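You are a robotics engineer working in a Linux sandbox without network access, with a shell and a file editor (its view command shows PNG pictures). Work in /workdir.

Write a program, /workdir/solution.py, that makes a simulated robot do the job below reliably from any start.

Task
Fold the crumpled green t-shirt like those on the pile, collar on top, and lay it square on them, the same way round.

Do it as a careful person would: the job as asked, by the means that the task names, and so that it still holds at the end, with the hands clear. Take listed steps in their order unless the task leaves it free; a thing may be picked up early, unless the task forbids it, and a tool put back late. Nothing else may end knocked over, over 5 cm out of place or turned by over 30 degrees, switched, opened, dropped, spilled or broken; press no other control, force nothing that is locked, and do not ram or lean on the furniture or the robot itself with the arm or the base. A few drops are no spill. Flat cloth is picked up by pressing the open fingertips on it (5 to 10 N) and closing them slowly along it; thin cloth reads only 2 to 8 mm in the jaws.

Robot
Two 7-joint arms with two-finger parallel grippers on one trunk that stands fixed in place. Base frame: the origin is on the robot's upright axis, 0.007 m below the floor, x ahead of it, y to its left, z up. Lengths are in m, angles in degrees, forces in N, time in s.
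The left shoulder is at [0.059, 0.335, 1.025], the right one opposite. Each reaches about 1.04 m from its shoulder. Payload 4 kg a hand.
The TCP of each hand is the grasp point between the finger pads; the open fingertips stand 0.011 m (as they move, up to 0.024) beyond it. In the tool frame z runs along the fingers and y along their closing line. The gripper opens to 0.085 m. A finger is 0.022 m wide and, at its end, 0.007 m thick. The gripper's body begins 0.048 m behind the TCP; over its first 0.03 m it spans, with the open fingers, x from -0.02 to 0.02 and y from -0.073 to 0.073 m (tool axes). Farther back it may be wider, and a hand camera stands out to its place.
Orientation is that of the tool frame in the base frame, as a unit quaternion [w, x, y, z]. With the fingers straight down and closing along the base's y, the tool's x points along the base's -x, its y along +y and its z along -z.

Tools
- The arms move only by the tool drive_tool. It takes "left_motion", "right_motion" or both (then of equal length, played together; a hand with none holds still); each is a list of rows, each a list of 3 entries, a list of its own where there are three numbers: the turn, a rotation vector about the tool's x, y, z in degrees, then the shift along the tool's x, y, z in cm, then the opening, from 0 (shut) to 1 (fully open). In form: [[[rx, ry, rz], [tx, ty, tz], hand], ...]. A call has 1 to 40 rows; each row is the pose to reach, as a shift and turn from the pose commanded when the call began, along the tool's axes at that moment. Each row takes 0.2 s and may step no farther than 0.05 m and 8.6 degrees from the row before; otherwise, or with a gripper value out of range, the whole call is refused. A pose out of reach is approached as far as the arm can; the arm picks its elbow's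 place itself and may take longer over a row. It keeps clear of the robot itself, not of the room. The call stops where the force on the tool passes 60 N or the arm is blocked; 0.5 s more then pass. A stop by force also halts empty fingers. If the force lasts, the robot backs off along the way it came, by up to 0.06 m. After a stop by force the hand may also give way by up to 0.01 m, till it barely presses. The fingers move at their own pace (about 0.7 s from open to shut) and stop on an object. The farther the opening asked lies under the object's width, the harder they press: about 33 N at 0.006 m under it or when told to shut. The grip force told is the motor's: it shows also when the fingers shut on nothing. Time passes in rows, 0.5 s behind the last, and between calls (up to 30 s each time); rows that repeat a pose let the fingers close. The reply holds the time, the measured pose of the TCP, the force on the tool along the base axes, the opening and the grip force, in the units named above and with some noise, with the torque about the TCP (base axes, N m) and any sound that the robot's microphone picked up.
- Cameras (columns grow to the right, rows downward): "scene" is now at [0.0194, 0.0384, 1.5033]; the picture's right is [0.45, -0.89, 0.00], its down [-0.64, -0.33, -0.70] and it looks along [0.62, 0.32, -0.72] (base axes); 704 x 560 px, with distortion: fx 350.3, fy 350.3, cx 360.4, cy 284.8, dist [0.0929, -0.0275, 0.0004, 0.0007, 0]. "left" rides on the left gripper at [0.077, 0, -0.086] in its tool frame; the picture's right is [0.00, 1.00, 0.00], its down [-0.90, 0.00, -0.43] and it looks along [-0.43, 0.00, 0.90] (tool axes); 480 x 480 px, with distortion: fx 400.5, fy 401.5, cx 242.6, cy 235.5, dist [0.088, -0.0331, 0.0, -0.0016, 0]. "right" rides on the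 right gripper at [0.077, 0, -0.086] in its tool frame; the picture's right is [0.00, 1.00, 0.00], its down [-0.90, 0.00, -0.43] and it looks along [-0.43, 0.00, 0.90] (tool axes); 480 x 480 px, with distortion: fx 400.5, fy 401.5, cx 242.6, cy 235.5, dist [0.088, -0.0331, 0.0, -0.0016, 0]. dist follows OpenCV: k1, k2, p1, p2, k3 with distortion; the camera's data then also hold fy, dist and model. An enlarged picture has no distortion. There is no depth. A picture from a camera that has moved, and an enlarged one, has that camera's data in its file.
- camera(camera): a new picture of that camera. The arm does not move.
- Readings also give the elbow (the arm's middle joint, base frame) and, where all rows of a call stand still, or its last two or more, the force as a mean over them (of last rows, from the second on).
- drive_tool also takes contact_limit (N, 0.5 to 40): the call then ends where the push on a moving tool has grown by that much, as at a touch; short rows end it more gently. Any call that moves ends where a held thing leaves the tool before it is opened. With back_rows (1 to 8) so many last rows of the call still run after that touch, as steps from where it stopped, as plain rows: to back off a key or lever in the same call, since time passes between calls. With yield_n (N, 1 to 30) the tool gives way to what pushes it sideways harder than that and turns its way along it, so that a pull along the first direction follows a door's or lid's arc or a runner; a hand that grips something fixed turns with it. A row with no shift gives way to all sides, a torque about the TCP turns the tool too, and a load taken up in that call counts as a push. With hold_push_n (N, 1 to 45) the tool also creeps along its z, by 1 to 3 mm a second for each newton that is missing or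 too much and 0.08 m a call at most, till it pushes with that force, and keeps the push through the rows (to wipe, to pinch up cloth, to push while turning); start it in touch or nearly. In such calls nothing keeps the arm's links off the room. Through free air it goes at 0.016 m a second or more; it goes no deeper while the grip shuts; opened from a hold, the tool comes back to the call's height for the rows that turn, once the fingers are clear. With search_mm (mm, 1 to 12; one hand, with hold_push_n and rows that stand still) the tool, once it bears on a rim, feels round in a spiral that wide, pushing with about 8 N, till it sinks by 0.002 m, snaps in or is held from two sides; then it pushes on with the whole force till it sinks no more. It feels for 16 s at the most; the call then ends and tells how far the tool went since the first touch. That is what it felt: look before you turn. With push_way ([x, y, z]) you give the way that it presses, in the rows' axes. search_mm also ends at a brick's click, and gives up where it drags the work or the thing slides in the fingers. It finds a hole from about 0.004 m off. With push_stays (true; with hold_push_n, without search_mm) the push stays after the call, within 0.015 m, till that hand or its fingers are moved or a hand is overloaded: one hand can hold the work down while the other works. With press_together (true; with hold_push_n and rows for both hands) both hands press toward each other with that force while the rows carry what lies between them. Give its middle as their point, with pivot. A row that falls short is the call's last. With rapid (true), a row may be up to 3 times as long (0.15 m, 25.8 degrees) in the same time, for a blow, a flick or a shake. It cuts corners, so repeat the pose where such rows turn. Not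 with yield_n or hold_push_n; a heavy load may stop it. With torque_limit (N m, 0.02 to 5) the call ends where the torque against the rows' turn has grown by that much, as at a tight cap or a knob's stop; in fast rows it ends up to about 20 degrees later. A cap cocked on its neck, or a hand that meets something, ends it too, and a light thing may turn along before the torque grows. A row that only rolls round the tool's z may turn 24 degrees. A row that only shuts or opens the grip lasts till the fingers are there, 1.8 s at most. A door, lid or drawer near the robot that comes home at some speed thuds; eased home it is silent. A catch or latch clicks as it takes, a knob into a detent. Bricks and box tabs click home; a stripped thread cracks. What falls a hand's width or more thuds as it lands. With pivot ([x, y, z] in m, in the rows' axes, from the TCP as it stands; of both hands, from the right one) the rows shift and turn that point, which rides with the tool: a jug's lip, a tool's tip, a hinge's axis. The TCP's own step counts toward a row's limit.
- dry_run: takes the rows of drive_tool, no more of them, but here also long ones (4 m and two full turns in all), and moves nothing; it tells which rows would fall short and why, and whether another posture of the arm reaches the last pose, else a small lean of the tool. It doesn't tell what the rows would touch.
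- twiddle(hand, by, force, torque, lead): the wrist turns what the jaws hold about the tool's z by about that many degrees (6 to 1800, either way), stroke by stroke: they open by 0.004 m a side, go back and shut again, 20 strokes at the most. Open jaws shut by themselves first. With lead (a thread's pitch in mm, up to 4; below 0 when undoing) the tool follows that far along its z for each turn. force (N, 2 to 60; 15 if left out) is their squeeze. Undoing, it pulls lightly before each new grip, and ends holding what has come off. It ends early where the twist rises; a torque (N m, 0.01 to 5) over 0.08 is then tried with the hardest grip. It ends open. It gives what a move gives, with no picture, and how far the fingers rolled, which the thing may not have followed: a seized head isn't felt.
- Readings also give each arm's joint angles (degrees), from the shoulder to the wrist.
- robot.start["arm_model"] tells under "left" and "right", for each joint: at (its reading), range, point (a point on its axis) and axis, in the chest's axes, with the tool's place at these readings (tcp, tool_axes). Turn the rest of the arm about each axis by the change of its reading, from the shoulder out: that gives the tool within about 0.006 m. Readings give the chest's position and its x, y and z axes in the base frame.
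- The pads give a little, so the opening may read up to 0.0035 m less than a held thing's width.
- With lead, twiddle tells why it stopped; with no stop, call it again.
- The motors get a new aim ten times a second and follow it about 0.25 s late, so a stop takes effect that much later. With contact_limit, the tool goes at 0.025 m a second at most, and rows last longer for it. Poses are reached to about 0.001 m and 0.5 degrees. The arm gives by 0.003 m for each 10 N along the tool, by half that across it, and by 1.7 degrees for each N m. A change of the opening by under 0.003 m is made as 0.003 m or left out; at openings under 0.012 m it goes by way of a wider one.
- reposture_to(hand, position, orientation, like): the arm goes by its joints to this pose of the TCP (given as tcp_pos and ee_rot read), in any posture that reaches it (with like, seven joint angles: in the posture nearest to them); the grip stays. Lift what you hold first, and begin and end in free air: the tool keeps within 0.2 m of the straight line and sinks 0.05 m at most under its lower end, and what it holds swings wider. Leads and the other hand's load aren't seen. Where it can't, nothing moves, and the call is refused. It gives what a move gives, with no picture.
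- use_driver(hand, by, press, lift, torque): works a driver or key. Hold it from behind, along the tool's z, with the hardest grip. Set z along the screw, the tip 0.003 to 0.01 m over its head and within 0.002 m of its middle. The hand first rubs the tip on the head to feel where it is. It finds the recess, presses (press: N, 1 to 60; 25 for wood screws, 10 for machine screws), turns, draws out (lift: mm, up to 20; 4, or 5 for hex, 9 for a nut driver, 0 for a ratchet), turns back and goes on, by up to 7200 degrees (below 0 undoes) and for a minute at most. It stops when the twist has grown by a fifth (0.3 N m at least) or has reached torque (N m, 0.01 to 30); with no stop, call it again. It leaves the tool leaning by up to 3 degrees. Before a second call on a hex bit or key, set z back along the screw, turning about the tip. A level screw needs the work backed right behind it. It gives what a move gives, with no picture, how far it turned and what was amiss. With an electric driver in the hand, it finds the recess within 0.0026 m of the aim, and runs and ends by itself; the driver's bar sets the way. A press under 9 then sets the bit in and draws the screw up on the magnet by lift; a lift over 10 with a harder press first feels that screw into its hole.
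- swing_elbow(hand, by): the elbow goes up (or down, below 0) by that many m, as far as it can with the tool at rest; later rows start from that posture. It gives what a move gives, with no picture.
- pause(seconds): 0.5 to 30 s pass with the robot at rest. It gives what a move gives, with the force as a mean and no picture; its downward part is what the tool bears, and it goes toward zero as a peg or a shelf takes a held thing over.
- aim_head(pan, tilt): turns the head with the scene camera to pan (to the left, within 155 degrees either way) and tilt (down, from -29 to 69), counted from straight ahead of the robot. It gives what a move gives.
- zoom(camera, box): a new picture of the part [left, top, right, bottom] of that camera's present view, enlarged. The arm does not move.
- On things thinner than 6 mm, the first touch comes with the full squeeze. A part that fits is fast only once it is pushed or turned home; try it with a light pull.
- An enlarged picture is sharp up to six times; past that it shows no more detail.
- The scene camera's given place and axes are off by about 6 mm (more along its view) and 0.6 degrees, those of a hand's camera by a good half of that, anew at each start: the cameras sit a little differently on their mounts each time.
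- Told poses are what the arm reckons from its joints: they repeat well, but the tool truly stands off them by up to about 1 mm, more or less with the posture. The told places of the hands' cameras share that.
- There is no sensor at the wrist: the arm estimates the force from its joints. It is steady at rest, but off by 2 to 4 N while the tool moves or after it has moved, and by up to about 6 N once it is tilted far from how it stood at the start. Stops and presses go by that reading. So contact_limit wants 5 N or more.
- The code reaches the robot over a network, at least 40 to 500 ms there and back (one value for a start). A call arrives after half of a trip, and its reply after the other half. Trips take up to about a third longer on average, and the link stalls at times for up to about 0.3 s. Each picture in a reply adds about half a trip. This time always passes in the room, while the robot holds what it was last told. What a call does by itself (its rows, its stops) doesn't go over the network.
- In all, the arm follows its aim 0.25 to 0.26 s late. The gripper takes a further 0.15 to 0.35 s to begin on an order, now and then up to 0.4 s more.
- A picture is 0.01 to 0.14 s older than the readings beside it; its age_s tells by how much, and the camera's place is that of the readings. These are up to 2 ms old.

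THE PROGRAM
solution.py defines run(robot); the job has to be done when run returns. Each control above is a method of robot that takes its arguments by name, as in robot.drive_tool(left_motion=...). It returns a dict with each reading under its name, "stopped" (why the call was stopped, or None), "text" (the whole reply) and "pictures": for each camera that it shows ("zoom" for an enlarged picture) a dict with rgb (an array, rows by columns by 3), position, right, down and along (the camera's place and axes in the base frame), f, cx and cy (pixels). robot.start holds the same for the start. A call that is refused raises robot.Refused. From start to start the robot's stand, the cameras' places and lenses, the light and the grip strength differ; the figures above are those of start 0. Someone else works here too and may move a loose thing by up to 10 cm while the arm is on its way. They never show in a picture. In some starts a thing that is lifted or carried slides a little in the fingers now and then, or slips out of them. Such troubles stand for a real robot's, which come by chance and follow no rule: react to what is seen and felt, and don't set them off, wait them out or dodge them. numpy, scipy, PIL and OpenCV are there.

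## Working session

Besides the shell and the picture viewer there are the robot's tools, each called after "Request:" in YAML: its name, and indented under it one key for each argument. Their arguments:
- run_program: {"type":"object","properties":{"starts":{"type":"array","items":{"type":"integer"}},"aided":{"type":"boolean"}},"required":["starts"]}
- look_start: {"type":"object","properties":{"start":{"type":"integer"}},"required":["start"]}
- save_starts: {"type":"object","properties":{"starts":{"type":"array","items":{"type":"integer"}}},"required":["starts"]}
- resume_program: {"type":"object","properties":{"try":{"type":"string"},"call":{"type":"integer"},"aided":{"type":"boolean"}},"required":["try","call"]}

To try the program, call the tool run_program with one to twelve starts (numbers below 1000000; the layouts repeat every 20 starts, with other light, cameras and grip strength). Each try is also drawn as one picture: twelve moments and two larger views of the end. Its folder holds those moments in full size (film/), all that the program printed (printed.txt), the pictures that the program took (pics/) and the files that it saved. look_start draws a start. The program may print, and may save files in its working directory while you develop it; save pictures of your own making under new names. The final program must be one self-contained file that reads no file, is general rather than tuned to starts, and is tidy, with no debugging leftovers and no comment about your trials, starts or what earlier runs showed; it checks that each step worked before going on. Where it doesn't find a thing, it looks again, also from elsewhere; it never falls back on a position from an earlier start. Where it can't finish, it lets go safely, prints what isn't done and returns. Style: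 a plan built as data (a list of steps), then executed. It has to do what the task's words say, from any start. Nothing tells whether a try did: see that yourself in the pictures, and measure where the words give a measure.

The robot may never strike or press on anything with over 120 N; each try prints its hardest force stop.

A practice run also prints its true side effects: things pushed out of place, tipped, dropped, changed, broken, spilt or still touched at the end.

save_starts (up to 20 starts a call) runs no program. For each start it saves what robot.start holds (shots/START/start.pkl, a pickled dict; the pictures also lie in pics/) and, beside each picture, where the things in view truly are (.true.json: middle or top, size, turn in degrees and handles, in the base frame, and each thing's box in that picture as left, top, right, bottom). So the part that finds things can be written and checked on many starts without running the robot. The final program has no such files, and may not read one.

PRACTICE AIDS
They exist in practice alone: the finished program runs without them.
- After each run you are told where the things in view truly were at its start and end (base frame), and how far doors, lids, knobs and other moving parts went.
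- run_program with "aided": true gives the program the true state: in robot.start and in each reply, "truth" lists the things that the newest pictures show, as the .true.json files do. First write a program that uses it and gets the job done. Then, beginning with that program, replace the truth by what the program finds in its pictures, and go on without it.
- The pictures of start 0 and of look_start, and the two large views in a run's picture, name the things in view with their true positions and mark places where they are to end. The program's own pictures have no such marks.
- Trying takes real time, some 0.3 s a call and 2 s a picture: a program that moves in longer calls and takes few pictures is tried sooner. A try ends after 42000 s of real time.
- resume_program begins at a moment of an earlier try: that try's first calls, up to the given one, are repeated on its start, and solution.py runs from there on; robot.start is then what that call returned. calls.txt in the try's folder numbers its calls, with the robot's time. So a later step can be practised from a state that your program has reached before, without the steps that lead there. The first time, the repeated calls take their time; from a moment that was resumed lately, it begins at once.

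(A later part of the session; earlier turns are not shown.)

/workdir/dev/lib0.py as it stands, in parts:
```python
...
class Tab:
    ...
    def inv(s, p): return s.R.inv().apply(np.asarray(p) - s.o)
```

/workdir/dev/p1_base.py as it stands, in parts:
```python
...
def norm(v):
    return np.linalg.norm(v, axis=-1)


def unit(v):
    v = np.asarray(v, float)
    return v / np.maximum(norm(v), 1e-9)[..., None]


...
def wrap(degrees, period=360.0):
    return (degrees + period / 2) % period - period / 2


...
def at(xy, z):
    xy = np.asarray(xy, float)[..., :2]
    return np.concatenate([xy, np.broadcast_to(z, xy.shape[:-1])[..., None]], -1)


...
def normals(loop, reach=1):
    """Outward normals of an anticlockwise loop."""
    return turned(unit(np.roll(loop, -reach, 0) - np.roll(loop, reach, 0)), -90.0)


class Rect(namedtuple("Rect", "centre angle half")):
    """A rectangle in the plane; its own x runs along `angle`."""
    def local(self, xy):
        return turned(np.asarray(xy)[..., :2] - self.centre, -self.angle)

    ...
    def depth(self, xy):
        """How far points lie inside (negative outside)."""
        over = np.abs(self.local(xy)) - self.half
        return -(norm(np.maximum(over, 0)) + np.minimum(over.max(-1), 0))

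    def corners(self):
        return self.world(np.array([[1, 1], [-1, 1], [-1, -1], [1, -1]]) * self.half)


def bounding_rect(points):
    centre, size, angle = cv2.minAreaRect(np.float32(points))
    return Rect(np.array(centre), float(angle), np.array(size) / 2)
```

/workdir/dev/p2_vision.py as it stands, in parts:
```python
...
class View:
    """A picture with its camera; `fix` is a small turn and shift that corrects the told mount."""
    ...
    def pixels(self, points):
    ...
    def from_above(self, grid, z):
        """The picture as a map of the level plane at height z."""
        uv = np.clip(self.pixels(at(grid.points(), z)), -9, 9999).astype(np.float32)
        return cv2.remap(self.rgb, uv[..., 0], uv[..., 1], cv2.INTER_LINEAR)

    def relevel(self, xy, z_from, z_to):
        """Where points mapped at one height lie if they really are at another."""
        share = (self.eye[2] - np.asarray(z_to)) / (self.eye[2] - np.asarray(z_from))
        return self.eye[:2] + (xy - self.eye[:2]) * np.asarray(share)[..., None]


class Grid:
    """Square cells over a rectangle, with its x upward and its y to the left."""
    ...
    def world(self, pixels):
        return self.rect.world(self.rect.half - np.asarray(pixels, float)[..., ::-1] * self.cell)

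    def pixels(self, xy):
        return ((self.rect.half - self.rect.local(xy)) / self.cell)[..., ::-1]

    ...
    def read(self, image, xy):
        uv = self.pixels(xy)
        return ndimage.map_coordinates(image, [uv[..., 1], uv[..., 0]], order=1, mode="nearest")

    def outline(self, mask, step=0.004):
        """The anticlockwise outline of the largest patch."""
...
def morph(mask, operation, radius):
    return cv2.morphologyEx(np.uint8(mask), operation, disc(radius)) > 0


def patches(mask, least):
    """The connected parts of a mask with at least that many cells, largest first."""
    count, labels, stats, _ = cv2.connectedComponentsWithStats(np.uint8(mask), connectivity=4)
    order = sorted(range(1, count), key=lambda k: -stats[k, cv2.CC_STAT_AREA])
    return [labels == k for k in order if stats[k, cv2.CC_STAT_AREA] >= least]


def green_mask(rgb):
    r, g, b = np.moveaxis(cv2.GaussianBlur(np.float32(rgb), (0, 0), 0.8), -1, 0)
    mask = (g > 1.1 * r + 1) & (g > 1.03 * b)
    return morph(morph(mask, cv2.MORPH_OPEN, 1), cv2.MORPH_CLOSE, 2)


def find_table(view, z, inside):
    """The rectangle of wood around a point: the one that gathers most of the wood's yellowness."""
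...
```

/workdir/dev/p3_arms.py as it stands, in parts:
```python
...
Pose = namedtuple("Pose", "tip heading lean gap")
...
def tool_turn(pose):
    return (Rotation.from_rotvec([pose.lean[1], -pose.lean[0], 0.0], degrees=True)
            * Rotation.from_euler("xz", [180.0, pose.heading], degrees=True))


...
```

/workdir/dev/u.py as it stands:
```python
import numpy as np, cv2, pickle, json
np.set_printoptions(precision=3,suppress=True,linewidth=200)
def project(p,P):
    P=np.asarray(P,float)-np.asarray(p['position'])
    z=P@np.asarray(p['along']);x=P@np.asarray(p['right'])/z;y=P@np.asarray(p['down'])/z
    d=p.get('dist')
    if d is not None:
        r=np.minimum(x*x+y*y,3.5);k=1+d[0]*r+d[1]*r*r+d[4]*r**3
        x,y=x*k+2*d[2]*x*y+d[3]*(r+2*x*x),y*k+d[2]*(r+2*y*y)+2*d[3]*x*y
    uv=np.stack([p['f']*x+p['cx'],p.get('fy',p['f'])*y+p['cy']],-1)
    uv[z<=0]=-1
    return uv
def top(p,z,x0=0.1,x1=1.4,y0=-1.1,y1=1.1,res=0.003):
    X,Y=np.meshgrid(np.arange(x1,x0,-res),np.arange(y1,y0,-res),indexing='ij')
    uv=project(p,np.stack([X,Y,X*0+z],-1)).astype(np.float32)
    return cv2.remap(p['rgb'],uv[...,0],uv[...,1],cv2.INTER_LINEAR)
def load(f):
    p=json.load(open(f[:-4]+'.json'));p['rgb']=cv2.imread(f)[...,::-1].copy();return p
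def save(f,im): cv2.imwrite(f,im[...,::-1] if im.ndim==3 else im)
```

```bash
cd /workdir; R=$(ls -d runs/* | tail -1 | cut -c1-8); ls -la --time-style=full-iso $R*/log.txt $R*/solution.py | awk '{print $7,$9}' | cut -c1-8,19-; cat ${R}_start12/log.txt
```

```text
22:08:18 runs/006_start0/log.txt
22:07:18 runs/006_start0/solution.py
22:08:31 runs/006_start1/log.txt
22:07:35 runs/006_start1/solution.py
22:08:22 runs/006_start10/log.txt
22:07:18 runs/006_start10/solution.py
22:08:35 runs/006_start12/log.txt
22:07:33 runs/006_start12/solution.py
22:08:34 runs/006_start13/log.txt
22:07:34 runs/006_start13/solution.py
22:08:29 runs/006_start14/log.txt
22:07:34 runs/006_start14/solution.py
22:08:19 runs/006_start15/log.txt
22:07:17 runs/006_start15/solution.py
22:08:27 runs/006_start16/log.txt
22:07:34 runs/006_start16/solution.py
22:08:28 runs/006_start2/log.txt
22:07:18 runs/006_start2/solution.py
22:08:37 runs/006_start3/log.txt
22:07:32 runs/006_start3/solution.py
22:08:23 runs/006_start5/log.txt
22:07:18 runs/006_start5/solution.py
22:08:21 runs/006_start7/log.txt
22:07:19 runs/006_start7/solution.py
#1 t=8 reposture_to rows 0 real 5 sim 7.7  
      l [0.248 0.683 1.03 ] hd 62 ln 0 w 0.0853 F [1.3, 0.0, -1.7] g 0.1 j [-62, 13, 1, 90, 0, 77, 0]
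      truth [[0.642, 0.354, 0.746], [0.603, 0.398, 0.746], [0.62, 0.36, 0.767], [0.695, 0.4, 0.746]] [0.645, 0.44, 0.747] 0.21 0.822 {'corners': [[0.595, 0.476, 0.763], [0.583, 0.312, 0.746], [0.696, 0.277, 0.779], [0.77, 0.399, 0.794]]}
#2 t=15 reposture_to rows 0 real 6 sim 7.5  
      r [ 0.248 -0.683  1.03 ] hd -62 ln 0 w 0.0853 F [-0.1, -1.1, -0.8] g 0.1 j [-60, 13, 3, 90, -1, 77, 1]
      truth [[0.642, 0.354, 0.746], [0.603, 0.398, 0.746], [0.62, 0.36, 0.767], [0.695, 0.4, 0.746]] [0.645, 0.44, 0.747] 0.21 0.822 {'corners': [[0.595, 0.476, 0.763], [0.583, 0.312, 0.746], [0.696, 0.277, 0.779], [0.77, 0.399, 0.794]]}
#3 t=15 camera rows 0 real 1 sim 0.0  
      > taken
      truth [[0.642, 0.354, 0.746], [0.603, 0.398, 0.746], [0.62, 0.36, 0.767], [0.695, 0.4, 0.746]] [0.645, 0.44, 0.747] 0.21 0.822 {'corners': [[0.595, 0.476, 0.763], [0.583, 0.312, 0.746], [0.696, 0.277, 0.779], [0.77, 0.399, 0.794]]}
Rect(centre=array([0.711, 0.436]), angle=np.float64(50.0), half=array([0.3  , 0.588])) [0.665 0.381] [0.95  0.113]
#4 t=15 zoom rows 0 real 1 sim 0.0  
      > 6.25 times; it has an f, cx and cy of its own
      truth [[0.642, 0.354, 0.746], [0.603, 0.398, 0.746], [0.62, 0.36, 0.767], [0.695, 0.4, 0.746]] [0.645, 0.44, 0.747] 0.21 0.822 {'corners': [[0.595, 0.476, 0.763], [0.583, 0.312, 0.746], [0.696, 0.277, 0.779], [0.77, 0.399, 0.794]]}
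#5 t=21 drive_tool rows 15 real 4 sim 5.4 {'rapid': True} 
      l [0.322 0.488 0.799] hd 30 ln 0 w 0.0000 F [0.1, -0.5, -0.4] g 26.8 j [-38, 23, -9, 130, 8, 27, -8]
      r [0.682 0.163 0.805] hd 38 ln 14 w 0.0000 F [-0.5, 0.3, -1.4] g 24.5 j [35, 72, -18, 24, 18, 71, -4]
      truth [[0.642, 0.354, 0.746], [0.603, 0.398, 0.746], [0.62, 0.36, 0.767], [0.695, 0.4, 0.746]] [0.645, 0.44, 0.747] 0.21 0.822 {'corners': [[0.595, 0.476, 0.763], [0.583, 0.312, 0.746], [0.696, 0.277, 0.779], [0.77, 0.399, 0.794]]}
#6 t=24 drive_tool rows 20 real 3 sim 3.4 {'contact_limit': 6} stopped in row 13 (left hand): the force on the tool changed by as muc
      l [0.323 0.487 0.744] hd 31 ln 0 w 0.0000 F [-0.5, 0.8, 0.9] g 27.0 j [-35, 32, -5, 132, 11, 16, -11]
      truth [[0.642, 0.354, 0.746], [0.603, 0.398, 0.746], [0.62, 0.36, 0.767], [0.695, 0.4, 0.746]] [0.645, 0.44, 0.747] 0.21 0.822 {'corners': [[0.595, 0.476, 0.763], [0.583, 0.312, 0.746], [0.696, 0.277, 0.779], [0.77, 0.399, 0.794]]}
#7 t=25 drive_tool rows 1 real 1 sim 0.9  
      l [0.324 0.488 0.747] hd 31 ln 0 w 0.0000 F [-0.2, 0.5, -1.0] g 26.4 j [-35, 32, -5, 132, 11, 16, -11]
      truth [[0.642, 0.354, 0.746], [0.603, 0.398, 0.746], [0.62, 0.36, 0.767], [0.695, 0.4, 0.746]] [0.645, 0.44, 0.747] 0.21 0.822 {'corners': [[0.595, 0.476, 0.763], [0.583, 0.312, 0.746], [0.696, 0.277, 0.779], [0.77, 0.399, 0.794]]}
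#8 t=26 drive_tool rows 1 real 1 sim 1.0  
      l [0.322 0.486 0.744] hd 31 ln 0 w 0.0000 F [0.3, 0.1, -1.2] g 26.6 j [-35, 32, -5, 133, 11, 15, -11]
      truth [[0.642, 0.354, 0.746], [0.603, 0.398, 0.746], [0.62, 0.36, 0.767], [0.695, 0.4, 0.746]] [0.645, 0.44, 0.747] 0.21 0.822 {'corners': [[0.595, 0.476, 0.763], [0.583, 0.312, 0.746], [0.696, 0.277, 0.779], [0.77, 0.399, 0.794]]}
#9 t=27 drive_tool rows 1 real 1 sim 0.9  
      l [0.323 0.486 0.744] hd 31 ln 0 w 0.0000 F [-2.9, 0.3, 7.0] g 26.3 j [-34, 32, -5, 132, 11, 16, -11]
      truth [[0.642, 0.354, 0.746], [0.603, 0.398, 0.746], [0.62, 0.36, 0.767], [0.695, 0.4, 0.746]] [0.645, 0.44, 0.747] 0.21 0.822 {'corners': [[0.595, 0.476, 0.763], [0.583, 0.312, 0.746], [0.696, 0.277, 0.779], [0.77, 0.399, 0.794]]}
#10 t=28 drive_tool rows 1 real 1 sim 0.9  
      l [0.323 0.486 0.744] hd 31 ln 0 w 0.0000 F [-4.2, -3.3, 18.1] g 27.0 j [-35, 32, -5, 132, 11, 16, -11]
      truth [[0.642, 0.354, 0.746], [0.603, 0.398, 0.746], [0.62, 0.36, 0.767], [0.695, 0.4, 0.746]] [0.645, 0.44, 0.747] 0.21 0.822 {'corners': [[0.595, 0.476, 0.763], [0.583, 0.312, 0.746], [0.696, 0.277, 0.779], [0.77, 0.399, 0.794]]}
#11 t=29 drive_tool rows 1 real 1 sim 0.9  
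      l [0.325 0.488 0.758] hd 31 ln 0 w 0.0000 F [-1.1, 0.0, -0.6] g 26.7 j [-35, 30, -6, 132, 10, 18, -10]
      truth [[0.642, 0.354, 0.746], [0.603, 0.398, 0.746], [0.62, 0.36, 0.767], [0.695, 0.4, 0.746]] [0.645, 0.44, 0.747] 0.21 0.822 {'corners': [[0.595, 0.476, 0.763], [0.583, 0.312, 0.746], [0.696, 0.277, 0.779], [0.77, 0.399, 0.794]]}
#12 t=29 zoom rows 0 real 3 sim 0.0  
      > 6.33 times; it has an f, cx and cy of its own
      truth [[0.642, 0.354, 0.746], [0.603, 0.398, 0.746], [0.62, 0.36, 0.767], [0.695, 0.4, 0.746]] [0.645, 0.44, 0.747] 0.21 0.822 {'corners': [[0.595, 0.476, 0.763], [0.583, 0.312, 0.746], [0.696, 0.277, 0.779], [0.77, 0.399, 0.794]]}
#13 t=32 drive_tool rows 20 real 3 sim 3.8 {'contact_limit': 6} stopped in row 13 (right hand): the force on the tool changed by as mu
      r [0.679 0.163 0.747] hd 38 ln 14 w 0.0000 F [-2.6, 0.6, 0.1] g 24.3 j [35, 75, -17, 29, 18, 63, -5]
      truth [[0.642, 0.354, 0.746], [0.603, 0.398, 0.746], [0.62, 0.36, 0.767], [0.695, 0.4, 0.746]] [0.645, 0.44, 0.747] 0.21 0.822 {'corners': [[0.595, 0.476, 0.763], [0.583, 0.312, 0.746], [0.696, 0.277, 0.779], [0.77, 0.399, 0.794]]}
#14 t=34 drive_tool rows 1 real 2 sim 1.7  
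      r [0.678 0.163 0.749] hd 38 ln 14 w 0.0000 F [-1.4, 0.2, -0.9] g 25.0 j [35, 74, -17, 29, 18, 63, -5]
      truth [[0.642, 0.354, 0.746], [0.603, 0.398, 0.746], [0.62, 0.36, 0.767], [0.695, 0.4, 0.746]] [0.645, 0.44, 0.747] 0.21 0.822 {'corners': [[0.595, 0.476, 0.763], [0.583, 0.312, 0.746], [0.696, 0.277, 0.779], [0.77, 0.399, 0.794]]}
#15 t=35 drive_tool rows 1 real 1 sim 0.9  
      r [0.679 0.163 0.747] hd 38 ln 14 w 0.0000 F [-0.9, -0.2, -0.2] g 24.9 j [35, 75, -17, 29, 18, 63, -5]
      truth [[0.642, 0.354, 0.746], [0.603, 0.398, 0.746], [0.62, 0.36, 0.767], [0.695, 0.4, 0.746]] [0.645, 0.44, 0.747] 0.21 0.822 {'corners': [[0.595, 0.476, 0.763], [0.583, 0.312, 0.746], [0.696, 0.277, 0.779], [0.77, 0.399, 0.794]]}
#16 t=36 drive_tool rows 1 real 1 sim 1.0  
      r [0.679 0.163 0.747] hd 38 ln 14 w 0.0000 F [0.6, 0.9, 1.7] g 24.4 j [35, 74, -17, 30, 18, 62, -5]
      truth [[0.642, 0.354, 0.746], [0.603, 0.398, 0.746], [0.62, 0.36, 0.767], [0.695, 0.4, 0.746]] [0.645, 0.44, 0.747] 0.21 0.822 {'corners': [[0.595, 0.476, 0.763], [0.583, 0.312, 0.746], [0.696, 0.277, 0.779], [0.77, 0.399, 0.794]]}
#17 t=37 drive_tool rows 1 real 1 sim 0.9  
      r [0.678 0.163 0.747] hd 39 ln 14 w 0.0000 F [-2.6, 0.5, 5.1] g 24.6 j [35, 75, -17, 29, 18, 63, -5]
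      truth [[0.642, 0.354, 0.746], [0.603, 0.398, 0.746], [0.62, 0.36, 0.767], [0.695, 0.4, 0.746]] [0.645, 0.44, 0.747] 0.21 0.822 {'corners': [[0.595, 0.476, 0.763], [0.583, 0.312, 0.746], [0.696, 0.277, 0.779], [0.77, 0.399, 0.794]]}
#18 t=38 drive_tool rows 1 real 1 sim 1.6  
      r [0.68  0.162 0.761] hd 38 ln 14 w 0.0000 F [-0.9, -1.0, -0.9] g 24.5 j [35, 74, -17, 28, 17, 66, -4]
      truth [[0.642, 0.354, 0.746], [0.603, 0.398, 0.746], [0.62, 0.36, 0.767], [0.695, 0.4, 0.746]] [0.645, 0.44, 0.747] 0.21 0.822 {'corners': [[0.595, 0.476, 0.763], [0.583, 0.312, 0.746], [0.696, 0.277, 0.779], [0.77, 0.399, 0.794]]}
#19 t=38 zoom rows 0 real 1 sim 0.0  
      > 6.34 times; it has an f, cx and cy of its own
      truth [[0.642, 0.354, 0.746], [0.603, 0.398, 0.746], [0.62, 0.36, 0.767], [0.695, 0.4, 0.746]] [0.645, 0.44, 0.747] 0.21 0.822 {'corners': [[0.595, 0.476, 0.763], [0.583, 0.312, 0.746], [0.696, 0.277, 0.779], [0.77, 0.399, 0.794]]}
#20 t=41 drive_tool rows 5 real 2 sim 2.2 {'rapid': True} 
      l [0.323 0.487 0.774] hd 91 ln 0 w 0.0000 F [-0.4, -1.7, -0.1] g 27.1 j [-24, 27, 9, 132, -12, 22, -48]
      r [0.678 0.164 0.776] hd -22 ln 14 w 0.0000 F [-1.5, 0.8, -1.6] g 25.0 j [39, 72, 4, 28, -4, 66, -59]
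      truth [[0.642, 0.354, 0.746], [0.603, 0.398, 0.746], [0.62, 0.36, 0.767], [0.695, 0.4, 0.746]] [0.645, 0.44, 0.747] 0.21 0.822 {'corners': [[0.595, 0.476, 0.763], [0.583, 0.312, 0.746], [0.696, 0.277, 0.779], [0.77, 0.399, 0.794]]}
#21 t=41 zoom rows 0 real 1 sim 0.0  
      > 6.32 times; it has an f, cx and cy of its own
      truth [[0.642, 0.354, 0.746], [0.603, 0.398, 0.746], [0.62, 0.36, 0.767], [0.695, 0.4, 0.746]] [0.645, 0.44, 0.747] 0.21 0.822 {'corners': [[0.595, 0.476, 0.763], [0.583, 0.312, 0.746], [0.696, 0.277, 0.779], [0.77, 0.399, 0.794]]}
#22 t=41 zoom rows 0 real 1 sim 0.0  
      > 6.33 times; it has an f, cx and cy of its own
      truth [[0.642, 0.354, 0.746], [0.603, 0.398, 0.746], [0.62, 0.36, 0.767], [0.695, 0.4, 0.746]] [0.645, 0.44, 0.747] 0.21 0.822 {'corners': [[0.595, 0.476, 0.763], [0.583, 0.312, 0.746], [0.696, 0.277, 0.779], [0.77, 0.399, 0.794]]}
#23 t=43 drive_tool rows 1 real 1 sim 2.1  
      l [0.323 0.486 0.774] hd 91 ln 0 w 0.0400 F [0.0, -1.9, -0.3] g 0.0 j [-23, 27, 10, 132, -11, 22, -49]
      truth [[0.642, 0.354, 0.746], [0.603, 0.398, 0.746], [0.62, 0.36, 0.767], [0.695, 0.4, 0.746]] [0.645, 0.44, 0.747] 0.21 0.822 {'corners': [[0.595, 0.476, 0.763], [0.583, 0.312, 0.746], [0.696, 0.277, 0.779], [0.77, 0.399, 0.794]]}
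#24 t=44 drive_tool rows 4 real 1 sim 1.6  
      l [0.323 0.487 0.778] hd 91 ln 1 w 0.0000 F [-0.1, -2.2, -0.6] g 28.2 j [-22, 26, 10, 131, -11, 24, -49]
      truth [[0.642, 0.354, 0.746], [0.603, 0.398, 0.746], [0.62, 0.36, 0.767], [0.695, 0.4, 0.746]] [0.645, 0.44, 0.747] 0.21 0.822 {'corners': [[0.595, 0.476, 0.763], [0.583, 0.312, 0.746], [0.696, 0.277, 0.779], [0.77, 0.399, 0.794]]}
#25 t=46 drive_tool rows 1 real 2 sim 1.4  
      l [0.323 0.487 0.781] hd 91 ln 0 w 0.0400 F [1.2, -1.8, -1.0] g 0.1 j [-24, 26, 10, 132, -11, 23, -48]
      truth [[0.642, 0.354, 0.746], [0.603, 0.398, 0.746], [0.62, 0.36, 0.767], [0.695, 0.4, 0.746]] [0.645, 0.44, 0.747] 0.21 0.822 {'corners': [[0.595, 0.476, 0.763], [0.583, 0.312, 0.746], [0.696, 0.277, 0.779], [0.77, 0.399, 0.794]]}
#26 t=48 drive_tool rows 10 real 2 sim 2.7 {'rapid': True} 
      l [0.325 0.485 1.283] hd 31 ln 13 w 0.0400 F [-0.3, -0.3, -0.6] g 0.1 j [-17, -6, 10, 64, 2, 108, -2]
      r [0.678 0.162 1.276] hd 39 ln 49 w 0.0000 F [-2.2, -1.0, -1.3] g 24.7 j [37, 38, -4, 26, 3, 67, 0]
      truth [[0.642, 0.354, 0.746], [0.603, 0.398, 0.746], [0.62, 0.36, 0.767], [0.695, 0.4, 0.746]] [0.645, 0.44, 0.747] 0.21 0.822 {'corners': [[0.595, 0.476, 0.763], [0.583, 0.312, 0.746], [0.696, 0.277, 0.779], [0.77, 0.399, 0.794]]}
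#27 t=53 drive_tool rows 13 real 3 sim 4.1 {'rapid': True} 
      r [ 0.244 -0.681  1.029] hd -62 ln 0 w 0.0505 F [-1.3, 1.1, -1.4] g 0.0 j [-40, 13, 28, 92, -6, 77, 7]
      truth [[0.642, 0.354, 0.746], [0.603, 0.398, 0.746], [0.62, 0.36, 0.767], [0.695, 0.4, 0.746]] [0.645, 0.44, 0.747] 0.21 0.822 {'corners': [[0.595, 0.476, 0.763], [0.583, 0.312, 0.746], [0.696, 0.277, 0.779], [0.77, 0.399, 0.794]]}
#28 t=56 drive_tool rows 12 real 3 sim 3.3 {'rapid': True} 
      l [0.912 0.122 0.83 ] hd -14 ln 30 w 0.0000 F [0.0, -1.0, -0.9] g 28.2 j [14, 72, -1, 25, 1, 54, 0]
      truth [[0.642, 0.354, 0.746], [0.603, 0.398, 0.746], [0.62, 0.36, 0.767], [0.695, 0.4, 0.746]] [0.645, 0.44, 0.747] 0.21 0.822 {'corners': [[0.595, 0.476, 0.763], [0.583, 0.312, 0.746], [0.696, 0.277, 0.779], [0.77, 0.399, 0.794]]}
#29 t=59 drive_tool rows 16 real 3 sim 2.9 {'contact_limit': 5} stopped in row 11 (left hand): the force on the tool changed by as muc
      l [0.911 0.122 0.789] hd -14 ln 30 w 0.0000 F [-0.6, -0.9, 0.6] g 24.7 j [14, 74, 0, 28, 1, 49, 0]
      truth [[0.642, 0.354, 0.746], [0.603, 0.398, 0.746], [0.62, 0.36, 0.767], [0.695, 0.4, 0.746]] [0.645, 0.44, 0.747] 0.21 0.822 {'corners': [[0.595, 0.476, 0.763], [0.583, 0.312, 0.746], [0.696, 0.277, 0.779], [0.77, 0.399, 0.794]]}
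#30 t=63 drive_tool rows 13 real 4 sim 4.1 {'rapid': True} 
      l [0.251 0.684 1.029] hd 62 ln 0 w 0.0499 F [-0.3, -0.9, -1.3] g 0.0 j [-47, 14, 19, 90, -5, 77, 5]
      truth [[0.642, 0.354, 0.746], [0.603, 0.398, 0.746], [0.62, 0.36, 0.767], [0.695, 0.4, 0.746]] [0.645, 0.44, 0.747] 0.21 0.822 {'corners': [[0.595, 0.476, 0.763], [0.583, 0.312, 0.746], [0.696, 0.277, 0.779], [0.77, 0.399, 0.794]]}
```

```bash
cd /workdir/dev
cat > t2.py <<'E'
exec(open('p1_base.py').read()+open('p2_vision.py').read()+open('p3_arms.py').read())
import u,pickle,glob
rows=[]
for s in [12,1,14,7]:
    D=pickle.load(open(glob.glob(f'../runs/006_start{s}/k*cal.pkl')[0],'rb'))
    r=[cv2.resize(D['wide']['rgb'],(300,240),interpolation=cv2.INTER_AREA),cv2.resize(D['pile']['rgb'],(300,240),interpolation=cv2.INTER_AREA)]
    for m,p in D['tips']:
        v=View(p);im=v.rgb.copy();cv2.circle(im,tuple(np.int32(v.pixels(m[0]))),5,(255,0,0),-1)
        r.append(cv2.resize(im,(300,240),interpolation=cv2.INTER_AREA))
    rows.append(np.hstack(r))
u.save('../pics/t.png',np.vstack(rows))
E
python3 t2.py
```

```text
(no output)
```

View /workdir/pics/t.png

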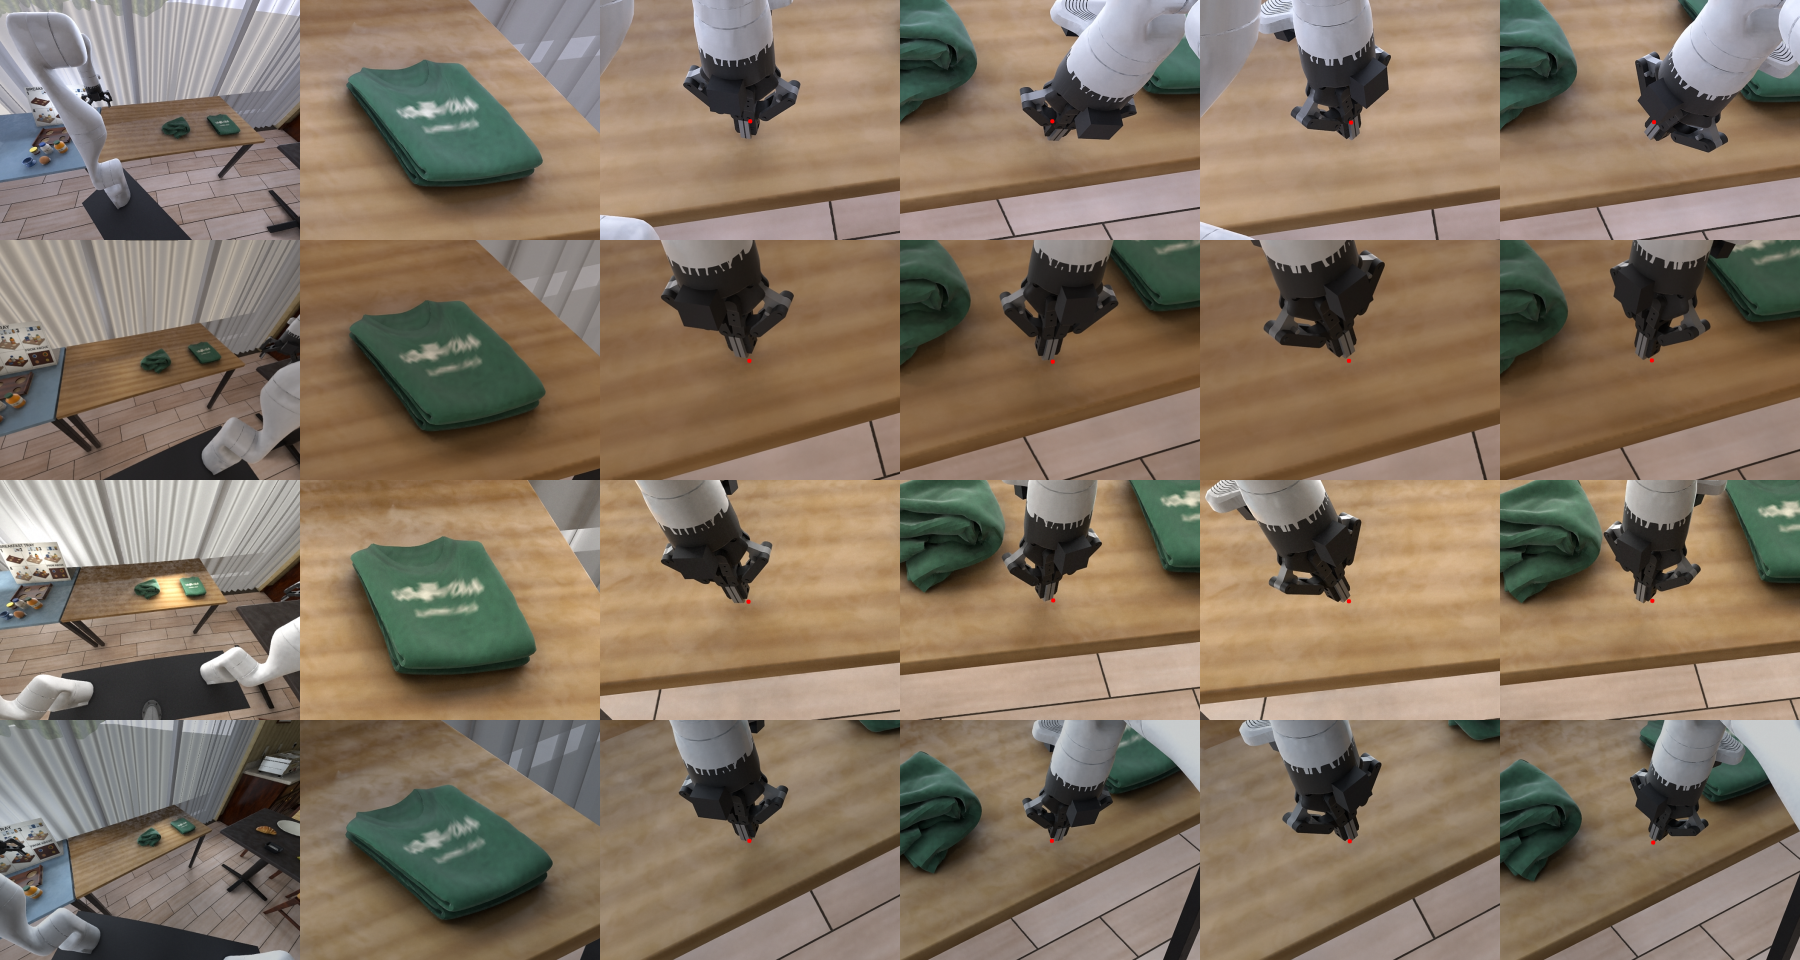

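```bash
cd /workdir/dev; cat >> p2_vision.py <<'E'
def find_fingertip(view, tip, turn):
    """The pixel of the shut fingers' end, which is grey against wood or cloth; None if hidden."""
    colour = cv2.GaussianBlur(np.float32(view.rgb), (0, 0), 1.0)
    chroma, light = np.ptp(colour, axis=-1), colour.mean(-1)
    grey = (chroma < 0.42 * np.percentile(chroma, 70)) & ~green_mask(view.rgb) & (light < 1.3 * np.percentile(light, 70))
    scale = view.focal[0] / ((tip - view.eye) @ view.axes[2])
    half, play = int(0.04 * scale), int(0.04 * scale)
    expected = view.pixels(tip)

    def finger(length):
        box = [[x * wide, y, -back] for wide, back in ((0.009, 0), (0.011, 0.003), (0.011, length))
               for x in (-1, 1) for y in (-0.0072, 0.0072)]
        hull = cv2.convexHull(np.int32(8 * (view.pixels(tip + turn.apply(box)) - expected + half)))
        return cv2.fillConvexPoly(np.zeros((2 * half + 1,) * 2, np.uint8), hull, 1, shift=3) > 0

    inside = finger(0.022)
    around = morph(finger(0.008), cv2.MORPH_DILATE, 0.006 * scale) & ~finger(0.06)
    pattern = np.float32(inside / inside.sum() - around / around.sum())
    window = cv2.getRectSubPix(np.float32(grey), (2 * (half + play) + 1,) * 2, tuple(expected))
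    _, match, _, place = cv2.minMaxLoc(cv2.matchTemplate(window, pattern, cv2.TM_CCORR))
    return expected + np.array(place) - play if match > 0.6 else None


def camera_fix(sightings):
    """The mount correction that puts fingertips at the pixels where they were seen."""
    spread = np.array([0.01, 0.01, 0.01, 0.006, 0.006, 0.006])

    def misfit(x):
        errors = [(View(picture, x * spread).pixels(tip) - pixel) / picture["f"] / 0.0012
                  for picture, tip, pixel in sightings]
        return np.concatenate(errors + [x])

    return optimize.least_squares(misfit, np.zeros(6), loss="soft_l1", f_scale=2.0).x * spread


def fit_stack(view, grid, mask, z_foot, z_top):
    """The rectangle of a stack from its silhouette, which is mapped at z_top; x runs to the collar."""
    loop = grid.outline(mask, 0.003)
    facing = np.sum(normals(loop, 4) * unit(view.eye[:2] - loop), -1) > 0
    edge = np.where(facing[:, None], view.relevel(loop, z_top, z_foot + 0.006), view.relevel(loop, z_top, z_top - 0.005))
    first = bounding_rect(edge)
    x = optimize.least_squares(lambda x: Rect(x[:2], 100 * x[2], x[3:]).depth(edge),
                               np.r_[first.centre, first.angle / 100, first.half], loss="cauchy", f_scale=0.002).x
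    turns = [Rect(x[:2], wrap(100 * x[2] + 90 * k), x[3:][::(-1) ** k]) for k in range(4)]

    def notch(rect):
        along, across = rect.local(edge).T
        return rect.half[0] - np.mean(along[(along > 0) & (np.abs(across) < 0.025)])

    return max((rect for rect in turns if rect.half[0] >= rect.half[1]), key=notch)


E
cat > t2.py <<'E'
exec(open('p1_base.py').read()+open('p2_vision.py').read()+open('p3_arms.py').read())
import u,pickle,glob,json
exec(open('lib0.py').read().split('UP = ')[1].split('\n',1)[1].replace('Rot.','Rotation.'))
ims=[]
for s in [0, 1, 2, 3, 5, 7, 10, 12, 13, 14, 15, 16]:
    D=pickle.load(open(glob.glob(f'../runs/006_start{s}/k*cal.pkl')[0],'rb'))
    T=Tab(json.load(open(f'../shots/{s}/pics/000_scene.true.json'))['things'][0]);z=T.o[2]+.002
    S=[]
    for m,p in D['tips']:
        px=find_fingertip(View(p),m[0],tool_turn(Pose(*m)))
        if px is not None: S.append((p,m[0],px))
    fix=camera_fix(S[:2])
    res=[norm(View(p,fix).pixels(t)-px)/p['f']*1000 for p,t,px in S]
    v=View(D['pile'],fix);G=Grid(Rect(T(-.018,-.373)[:2],np.degrees(T.ang),np.array([.2,.2])),0.0015)
    im=v.from_above(G,z+.041);r=fit_stack(v,G,patches(green_mask(im),100)[0],z,z+.041)
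    t=find_table(View(D['wide'],fix),z,T.o[:2]);c=T.inv(at(t.corners(),0))
    print(s,np.round(res,1),T.inv(at(r.centre,0))[:2],round(r.angle-np.degrees(T.ang),1),r.half*2,'|',round(t.angle-np.degrees(T.ang),1),c.min(0)[:2],c.max(0)[:2])
    cv2.polylines(im,[np.int32(G.pixels(r.corners()))],True,(255,0,0));ims.append(im)
u.save('../pics/t.png',np.vstack([np.hstack(ims[:6]),np.hstack(ims[6:])]))
E
python3 t2.py
```

```text
0 [0.5 0.4 3.6 3. ] [-0.027 -0.378] -0.8 [0.197 0.164] | -0.7 [-0.219 -0.609] [0.42  0.662]
1 [0.6 0.7 3.5 2.4] [-0.028 -0.379] -0.6 [0.195 0.164] | -0.6 [-0.219 -0.6  ] [0.411 0.654]
2 [0.5 0.6 6.2 3.8] [-0.027 -0.383] -0.8 [0.198 0.166] | -0.4 [-0.217 -0.615] [0.417 0.662]
3 [0.6 0.7 2.1 6.1] [-0.029 -0.379] -1.0 [0.198 0.165] | -0.8 [-0.22  -0.609] [0.42  0.607]
5 [0.5 0.6 3.6 3. ] [-0.025 -0.382] -0.4 [0.198 0.165] | -0.4 [-0.216 -0.607] [0.409 0.653]
7 [0.4 0.5 4.  2.5] [-0.025 -0.383] -0.8 [0.198 0.167] | -0.3 [-0.215 -0.598] [0.399 0.653]
10 [0.7 0.7 2.2 2. ] [-0.028 -0.38 ] -0.5 [0.195 0.164] | -0.5 [-0.217 -0.608] [0.402 0.654]
12 [0.4 0.3 2.5 3.7] [-0.027 -0.379] -0.5 [0.198 0.166] | -0.1 [-0.213 -0.605] [0.413 0.604]
13 [0.6 0.7 2.6 0.7] [-0.027 -0.379] -0.2 [0.196 0.165] | 0.1 [-0.213 -0.604] [0.397 0.653]
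14 [0.3 0.5 2.6 2.6] [-0.026 -0.379] -0.1 [0.197 0.165] | -0.5 [-0.217 -0.607] [0.402 0.654]
15 [0.3 0.2 3.8 2.6] [-0.022 -0.38 ] 0.5 [0.199 0.167] | 0.0 [-0.22  -0.604] [0.412 0.66 ]
16 [0.6 0.6 2.6 2.1] [-0.023 -0.38 ] -0.6 [0.196 0.164] | -0.4 [-0.216 -0.607] [0.408 0.661]
```

View /workdir/pics/t.png

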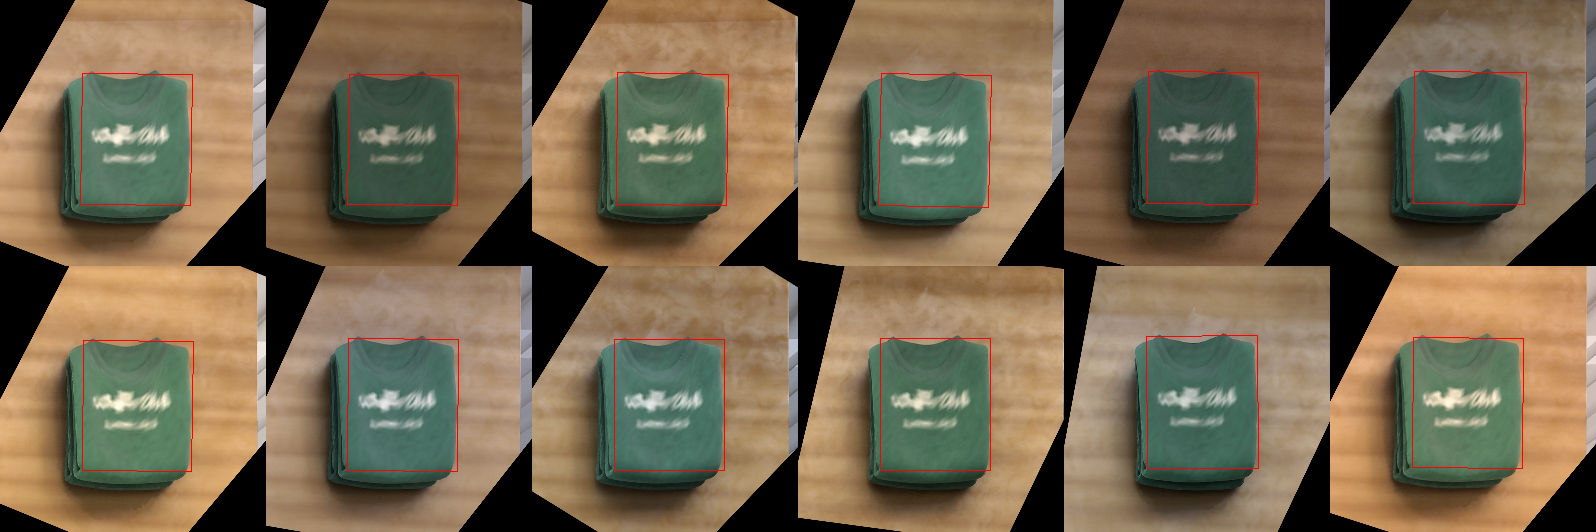

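```bash
cd /workdir/dev; python3 - <<'E'
s=open('p2_vision.py').read()
s=s.replace("view.relevel(loop, z_top, z_foot + 0.006), view.relevel(loop, z_top, z_top - 0.005))","view.relevel(loop, z_top, z_foot + 0.013), view.relevel(loop, z_top, z_top - 0.013))")
s=s.replace('''    turns = [Rect(x[:2], wrap(100 * x[2] + 90 * k), x[3:][::(-1) ** k]) for k in range(4)]
''','''    core = Rect(x[:2], 100 * x[2], x[3:])
    low, high = np.percentile(core.local(edge), [0.5, 99.5], axis=0)
    turns = [Rect(core.world((low + high) / 2), wrap(core.angle + 90 * k), (high - low)[::(-1) ** k] / 2)
             for k in range(4)]
''')
open('p2_vision.py','w').write(s)
s=open('t2.py').read()
s=s.replace("    cv2.polylines(im,[np.int32(G.pixels(r.corners()))],True,(255,0,0));ims.append(im)","""    if s in (2,3,14):
        for p,t,px in S:
            im=cv2.resize(cv2.getRectSubPix(p['rgb'],(121,121),tuple(px)),(242,242));cv2.circle(im,(121,121),2,(255,0,0),-1);ims.append(im)""").replace("np.vstack([np.hstack(ims[:6]),np.hstack(ims[6:])])","np.vstack([np.hstack(ims[k:k+4]) for k in (0,4,8)])")
open('t2.py','w').write(s)
E
python3 t2.py | cut -c1-70
```

```text
0 [0.5 0.4 3.6 3. ] [-0.022 -0.379] -0.7 [0.22  0.184] | -0.7 [-0.219 
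1 [0.6 0.7 3.5 2.4] [-0.023 -0.38 ] -0.6 [0.219 0.184] | -0.6 [-0.219 
2 [0.5 0.6 6.2 3.8] [-0.022 -0.385] -0.8 [0.221 0.185] | -0.4 [-0.217 
3 [0.6 0.7 2.1 6.1] [-0.024 -0.38 ] -1.0 [0.222 0.186] | -0.8 [-0.22  
5 [0.5 0.6 3.6 3. ] [-0.02  -0.382] -0.5 [0.222 0.185] | -0.4 [-0.216 
7 [0.4 0.5 4.  2.5] [-0.019 -0.384] -0.7 [0.224 0.189] | -0.3 [-0.215 
10 [0.7 0.7 2.2 2. ] [-0.023 -0.38 ] -0.4 [0.219 0.183] | -0.5 [-0.217
12 [0.4 0.3 2.5 3.7] [-0.021 -0.38 ] -0.4 [0.222 0.185] | -0.1 [-0.213
13 [0.6 0.7 2.6 0.7] [-0.021 -0.38 ] -0.3 [0.22  0.184] | 0.1 [-0.213 
14 [0.3 0.5 2.6 2.6] [-0.02 -0.38] -0.0 [0.222 0.18 ] | -0.5 [-0.217 -
15 [0.3 0.2 3.8 2.6] [-0.017 -0.38 ] 0.5 [0.225 0.183] | 0.0 [-0.22  -
16 [0.6 0.6 2.6 2.1] [-0.018 -0.381] -0.5 [0.22  0.184] | -0.4 [-0.216
```

View /workdir/pics/t.png

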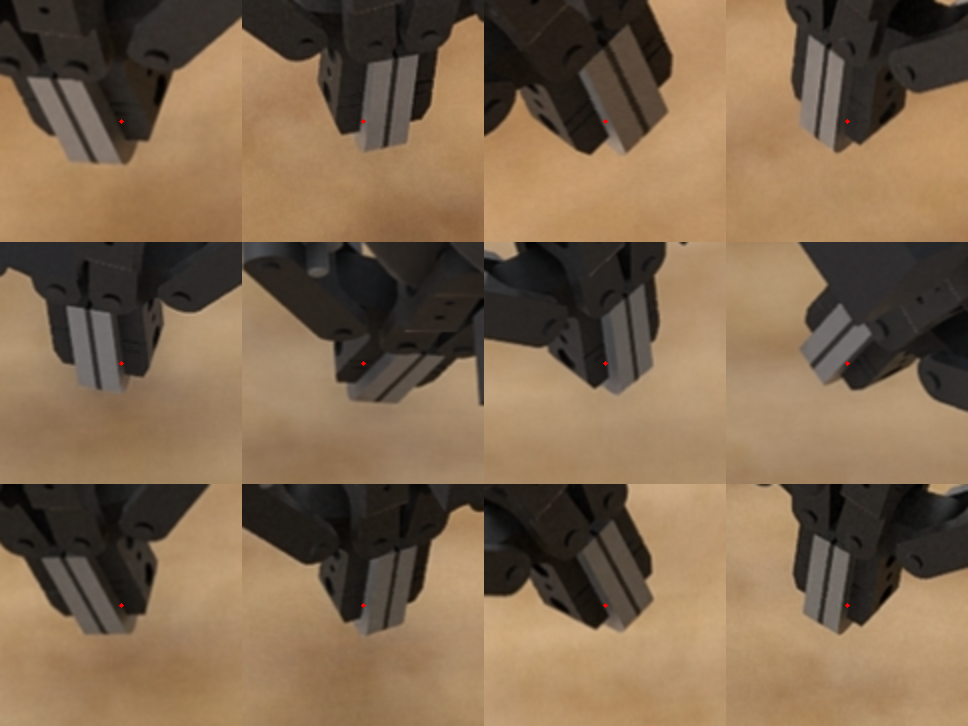

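```bash
cd /workdir/dev; python3 - <<'E'
s=open('p2_vision.py').read()
a=s.index("    def finger(length):");b=s.index("    pattern = np")
s=s[:a]+'''    def fingers(length):
        shape = np.zeros((2 * half + 1,) * 2, np.uint8)
        for wide, thick, begin in FINGER_BLOCKS:
            box = [[x, y, -back] for x in (-wide, wide) for y in (-thick, thick) for back in (begin, length)]
            hull = cv2.convexHull(np.int32(8 * (view.pixels(tip + turn.apply(box)) - expected + half)))
            cv2.fillConvexPoly(shape, hull, 1, shift=3)
        return shape > 0

    inside = fingers(0.022)
    around = morph(fingers(0.012), cv2.MORPH_DILATE, 0.005 * scale) & ~fingers(0.06)
'''+s[b:]
s=s.replace("def find_fingertip","""# The shut fingers as two blocks: half their width and thickness, and how far behind the tip they begin.
FINGER_BLOCKS = ((0.011, 0.0075, 0.001), (0.0065, 0.015, 0.007))


def find_fingertip""")
open('p2_vision.py','w').write(s)
E
cat > t3.py <<'E'
exec(open('p1_base.py').read()+open('p2_vision.py').read()+open('p3_arms.py').read())
import u,pickle,glob,json
DD=[pickle.load(open(f,'rb')) for f in glob.glob(f'../runs/006_start*/k*cal.pkl')]
for th in (.013,.015,.017):
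  for b in (.004,.007,.010):
    FINGER_BLOCKS=((0.011, 0.0075, 0.001), (0.0065, th, b));R=[]
    for D in DD:
        S=[(p,m[0],find_fingertip(View(p),m[0],tool_turn(Pose(*m)))) for m,p in D['tips']]
        S=[s for s in S if s[2] is not None];fix=camera_fix(S[:2])
        R+=[norm(View(p,fix).pixels(t)-px)/p['f']*1000 for p,t,px in S[2:]]
    print(th,b,len(R),np.mean(R).round(2),np.max(R).round(2))
E
python3 t3.py; python3 t2.py | cut -c1-70
```

```text
0.013 0.004 24 1.08 2.5
0.013 0.007 24 1.02 2.5
0.013 0.01 24 1.05 3.36
0.015 0.004 24 1.55 3.17
0.015 0.007 24 1.2 2.42
0.015 0.01 24 1.12 3.41
0.017 0.004 24 1.75 4.53
0.017 0.007 24 1.81 4.16
0.017 0.01 24 1.68 4.11
0 [0.3 0.2 1.8 1.1] [-0.023 -0.377] -0.7 [0.219 0.182] | -0.7 [-0.219 
1 [0.3 0.4 0.8 0.5] [-0.024 -0.375] -0.2 [0.218 0.181] | -0.6 [-0.219 
2 [0.6 0.9 2.  0.9] [-0.023 -0.378] -0.8 [0.219 0.184] | -0.4 [-0.217 
3 [0.1 0.3 1.5 1.9] [-0.025 -0.378] -0.7 [0.22  0.185] | -0.8 [-0.22  
5 [0.3 0.3 0.8 0.7] [-0.021 -0.378] -0.3 [0.22  0.183] | -0.4 [-0.216 
7 [0.4 0.5 2.4 2.1] [-0.021 -0.383] -0.7 [0.222 0.188] | -0.3 [-0.215 
10 [0.4 0.4 0.8 1.4] [-0.024 -0.375] -0.2 [0.217 0.181] | -0.5 [-0.217
12 [0.2 0.1 0.7 1.6] [-0.022 -0.378] -0.5 [0.219 0.184] | -0.1 [-0.213
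13 [0.4 0.4 0.6 1.3] [-0.023 -0.376] -0.2 [0.219 0.183] | 0.1 [-0.213 
14 [0.2 0.3 1.2 0.6] [-0.022 -0.378] 0.1 [0.22  0.181] | -0.5 [-0.217 
15 [0.8 0.7 0.3 0.8] [-0.02  -0.376] 0.5 [0.223 0.18 ] | 0.0 [-0.22  -
16 [0.5 0.4 1.3 1.9] [-0.02 -0.38] -0.5 [0.219 0.183] | -0.4 [-0.216 -
```

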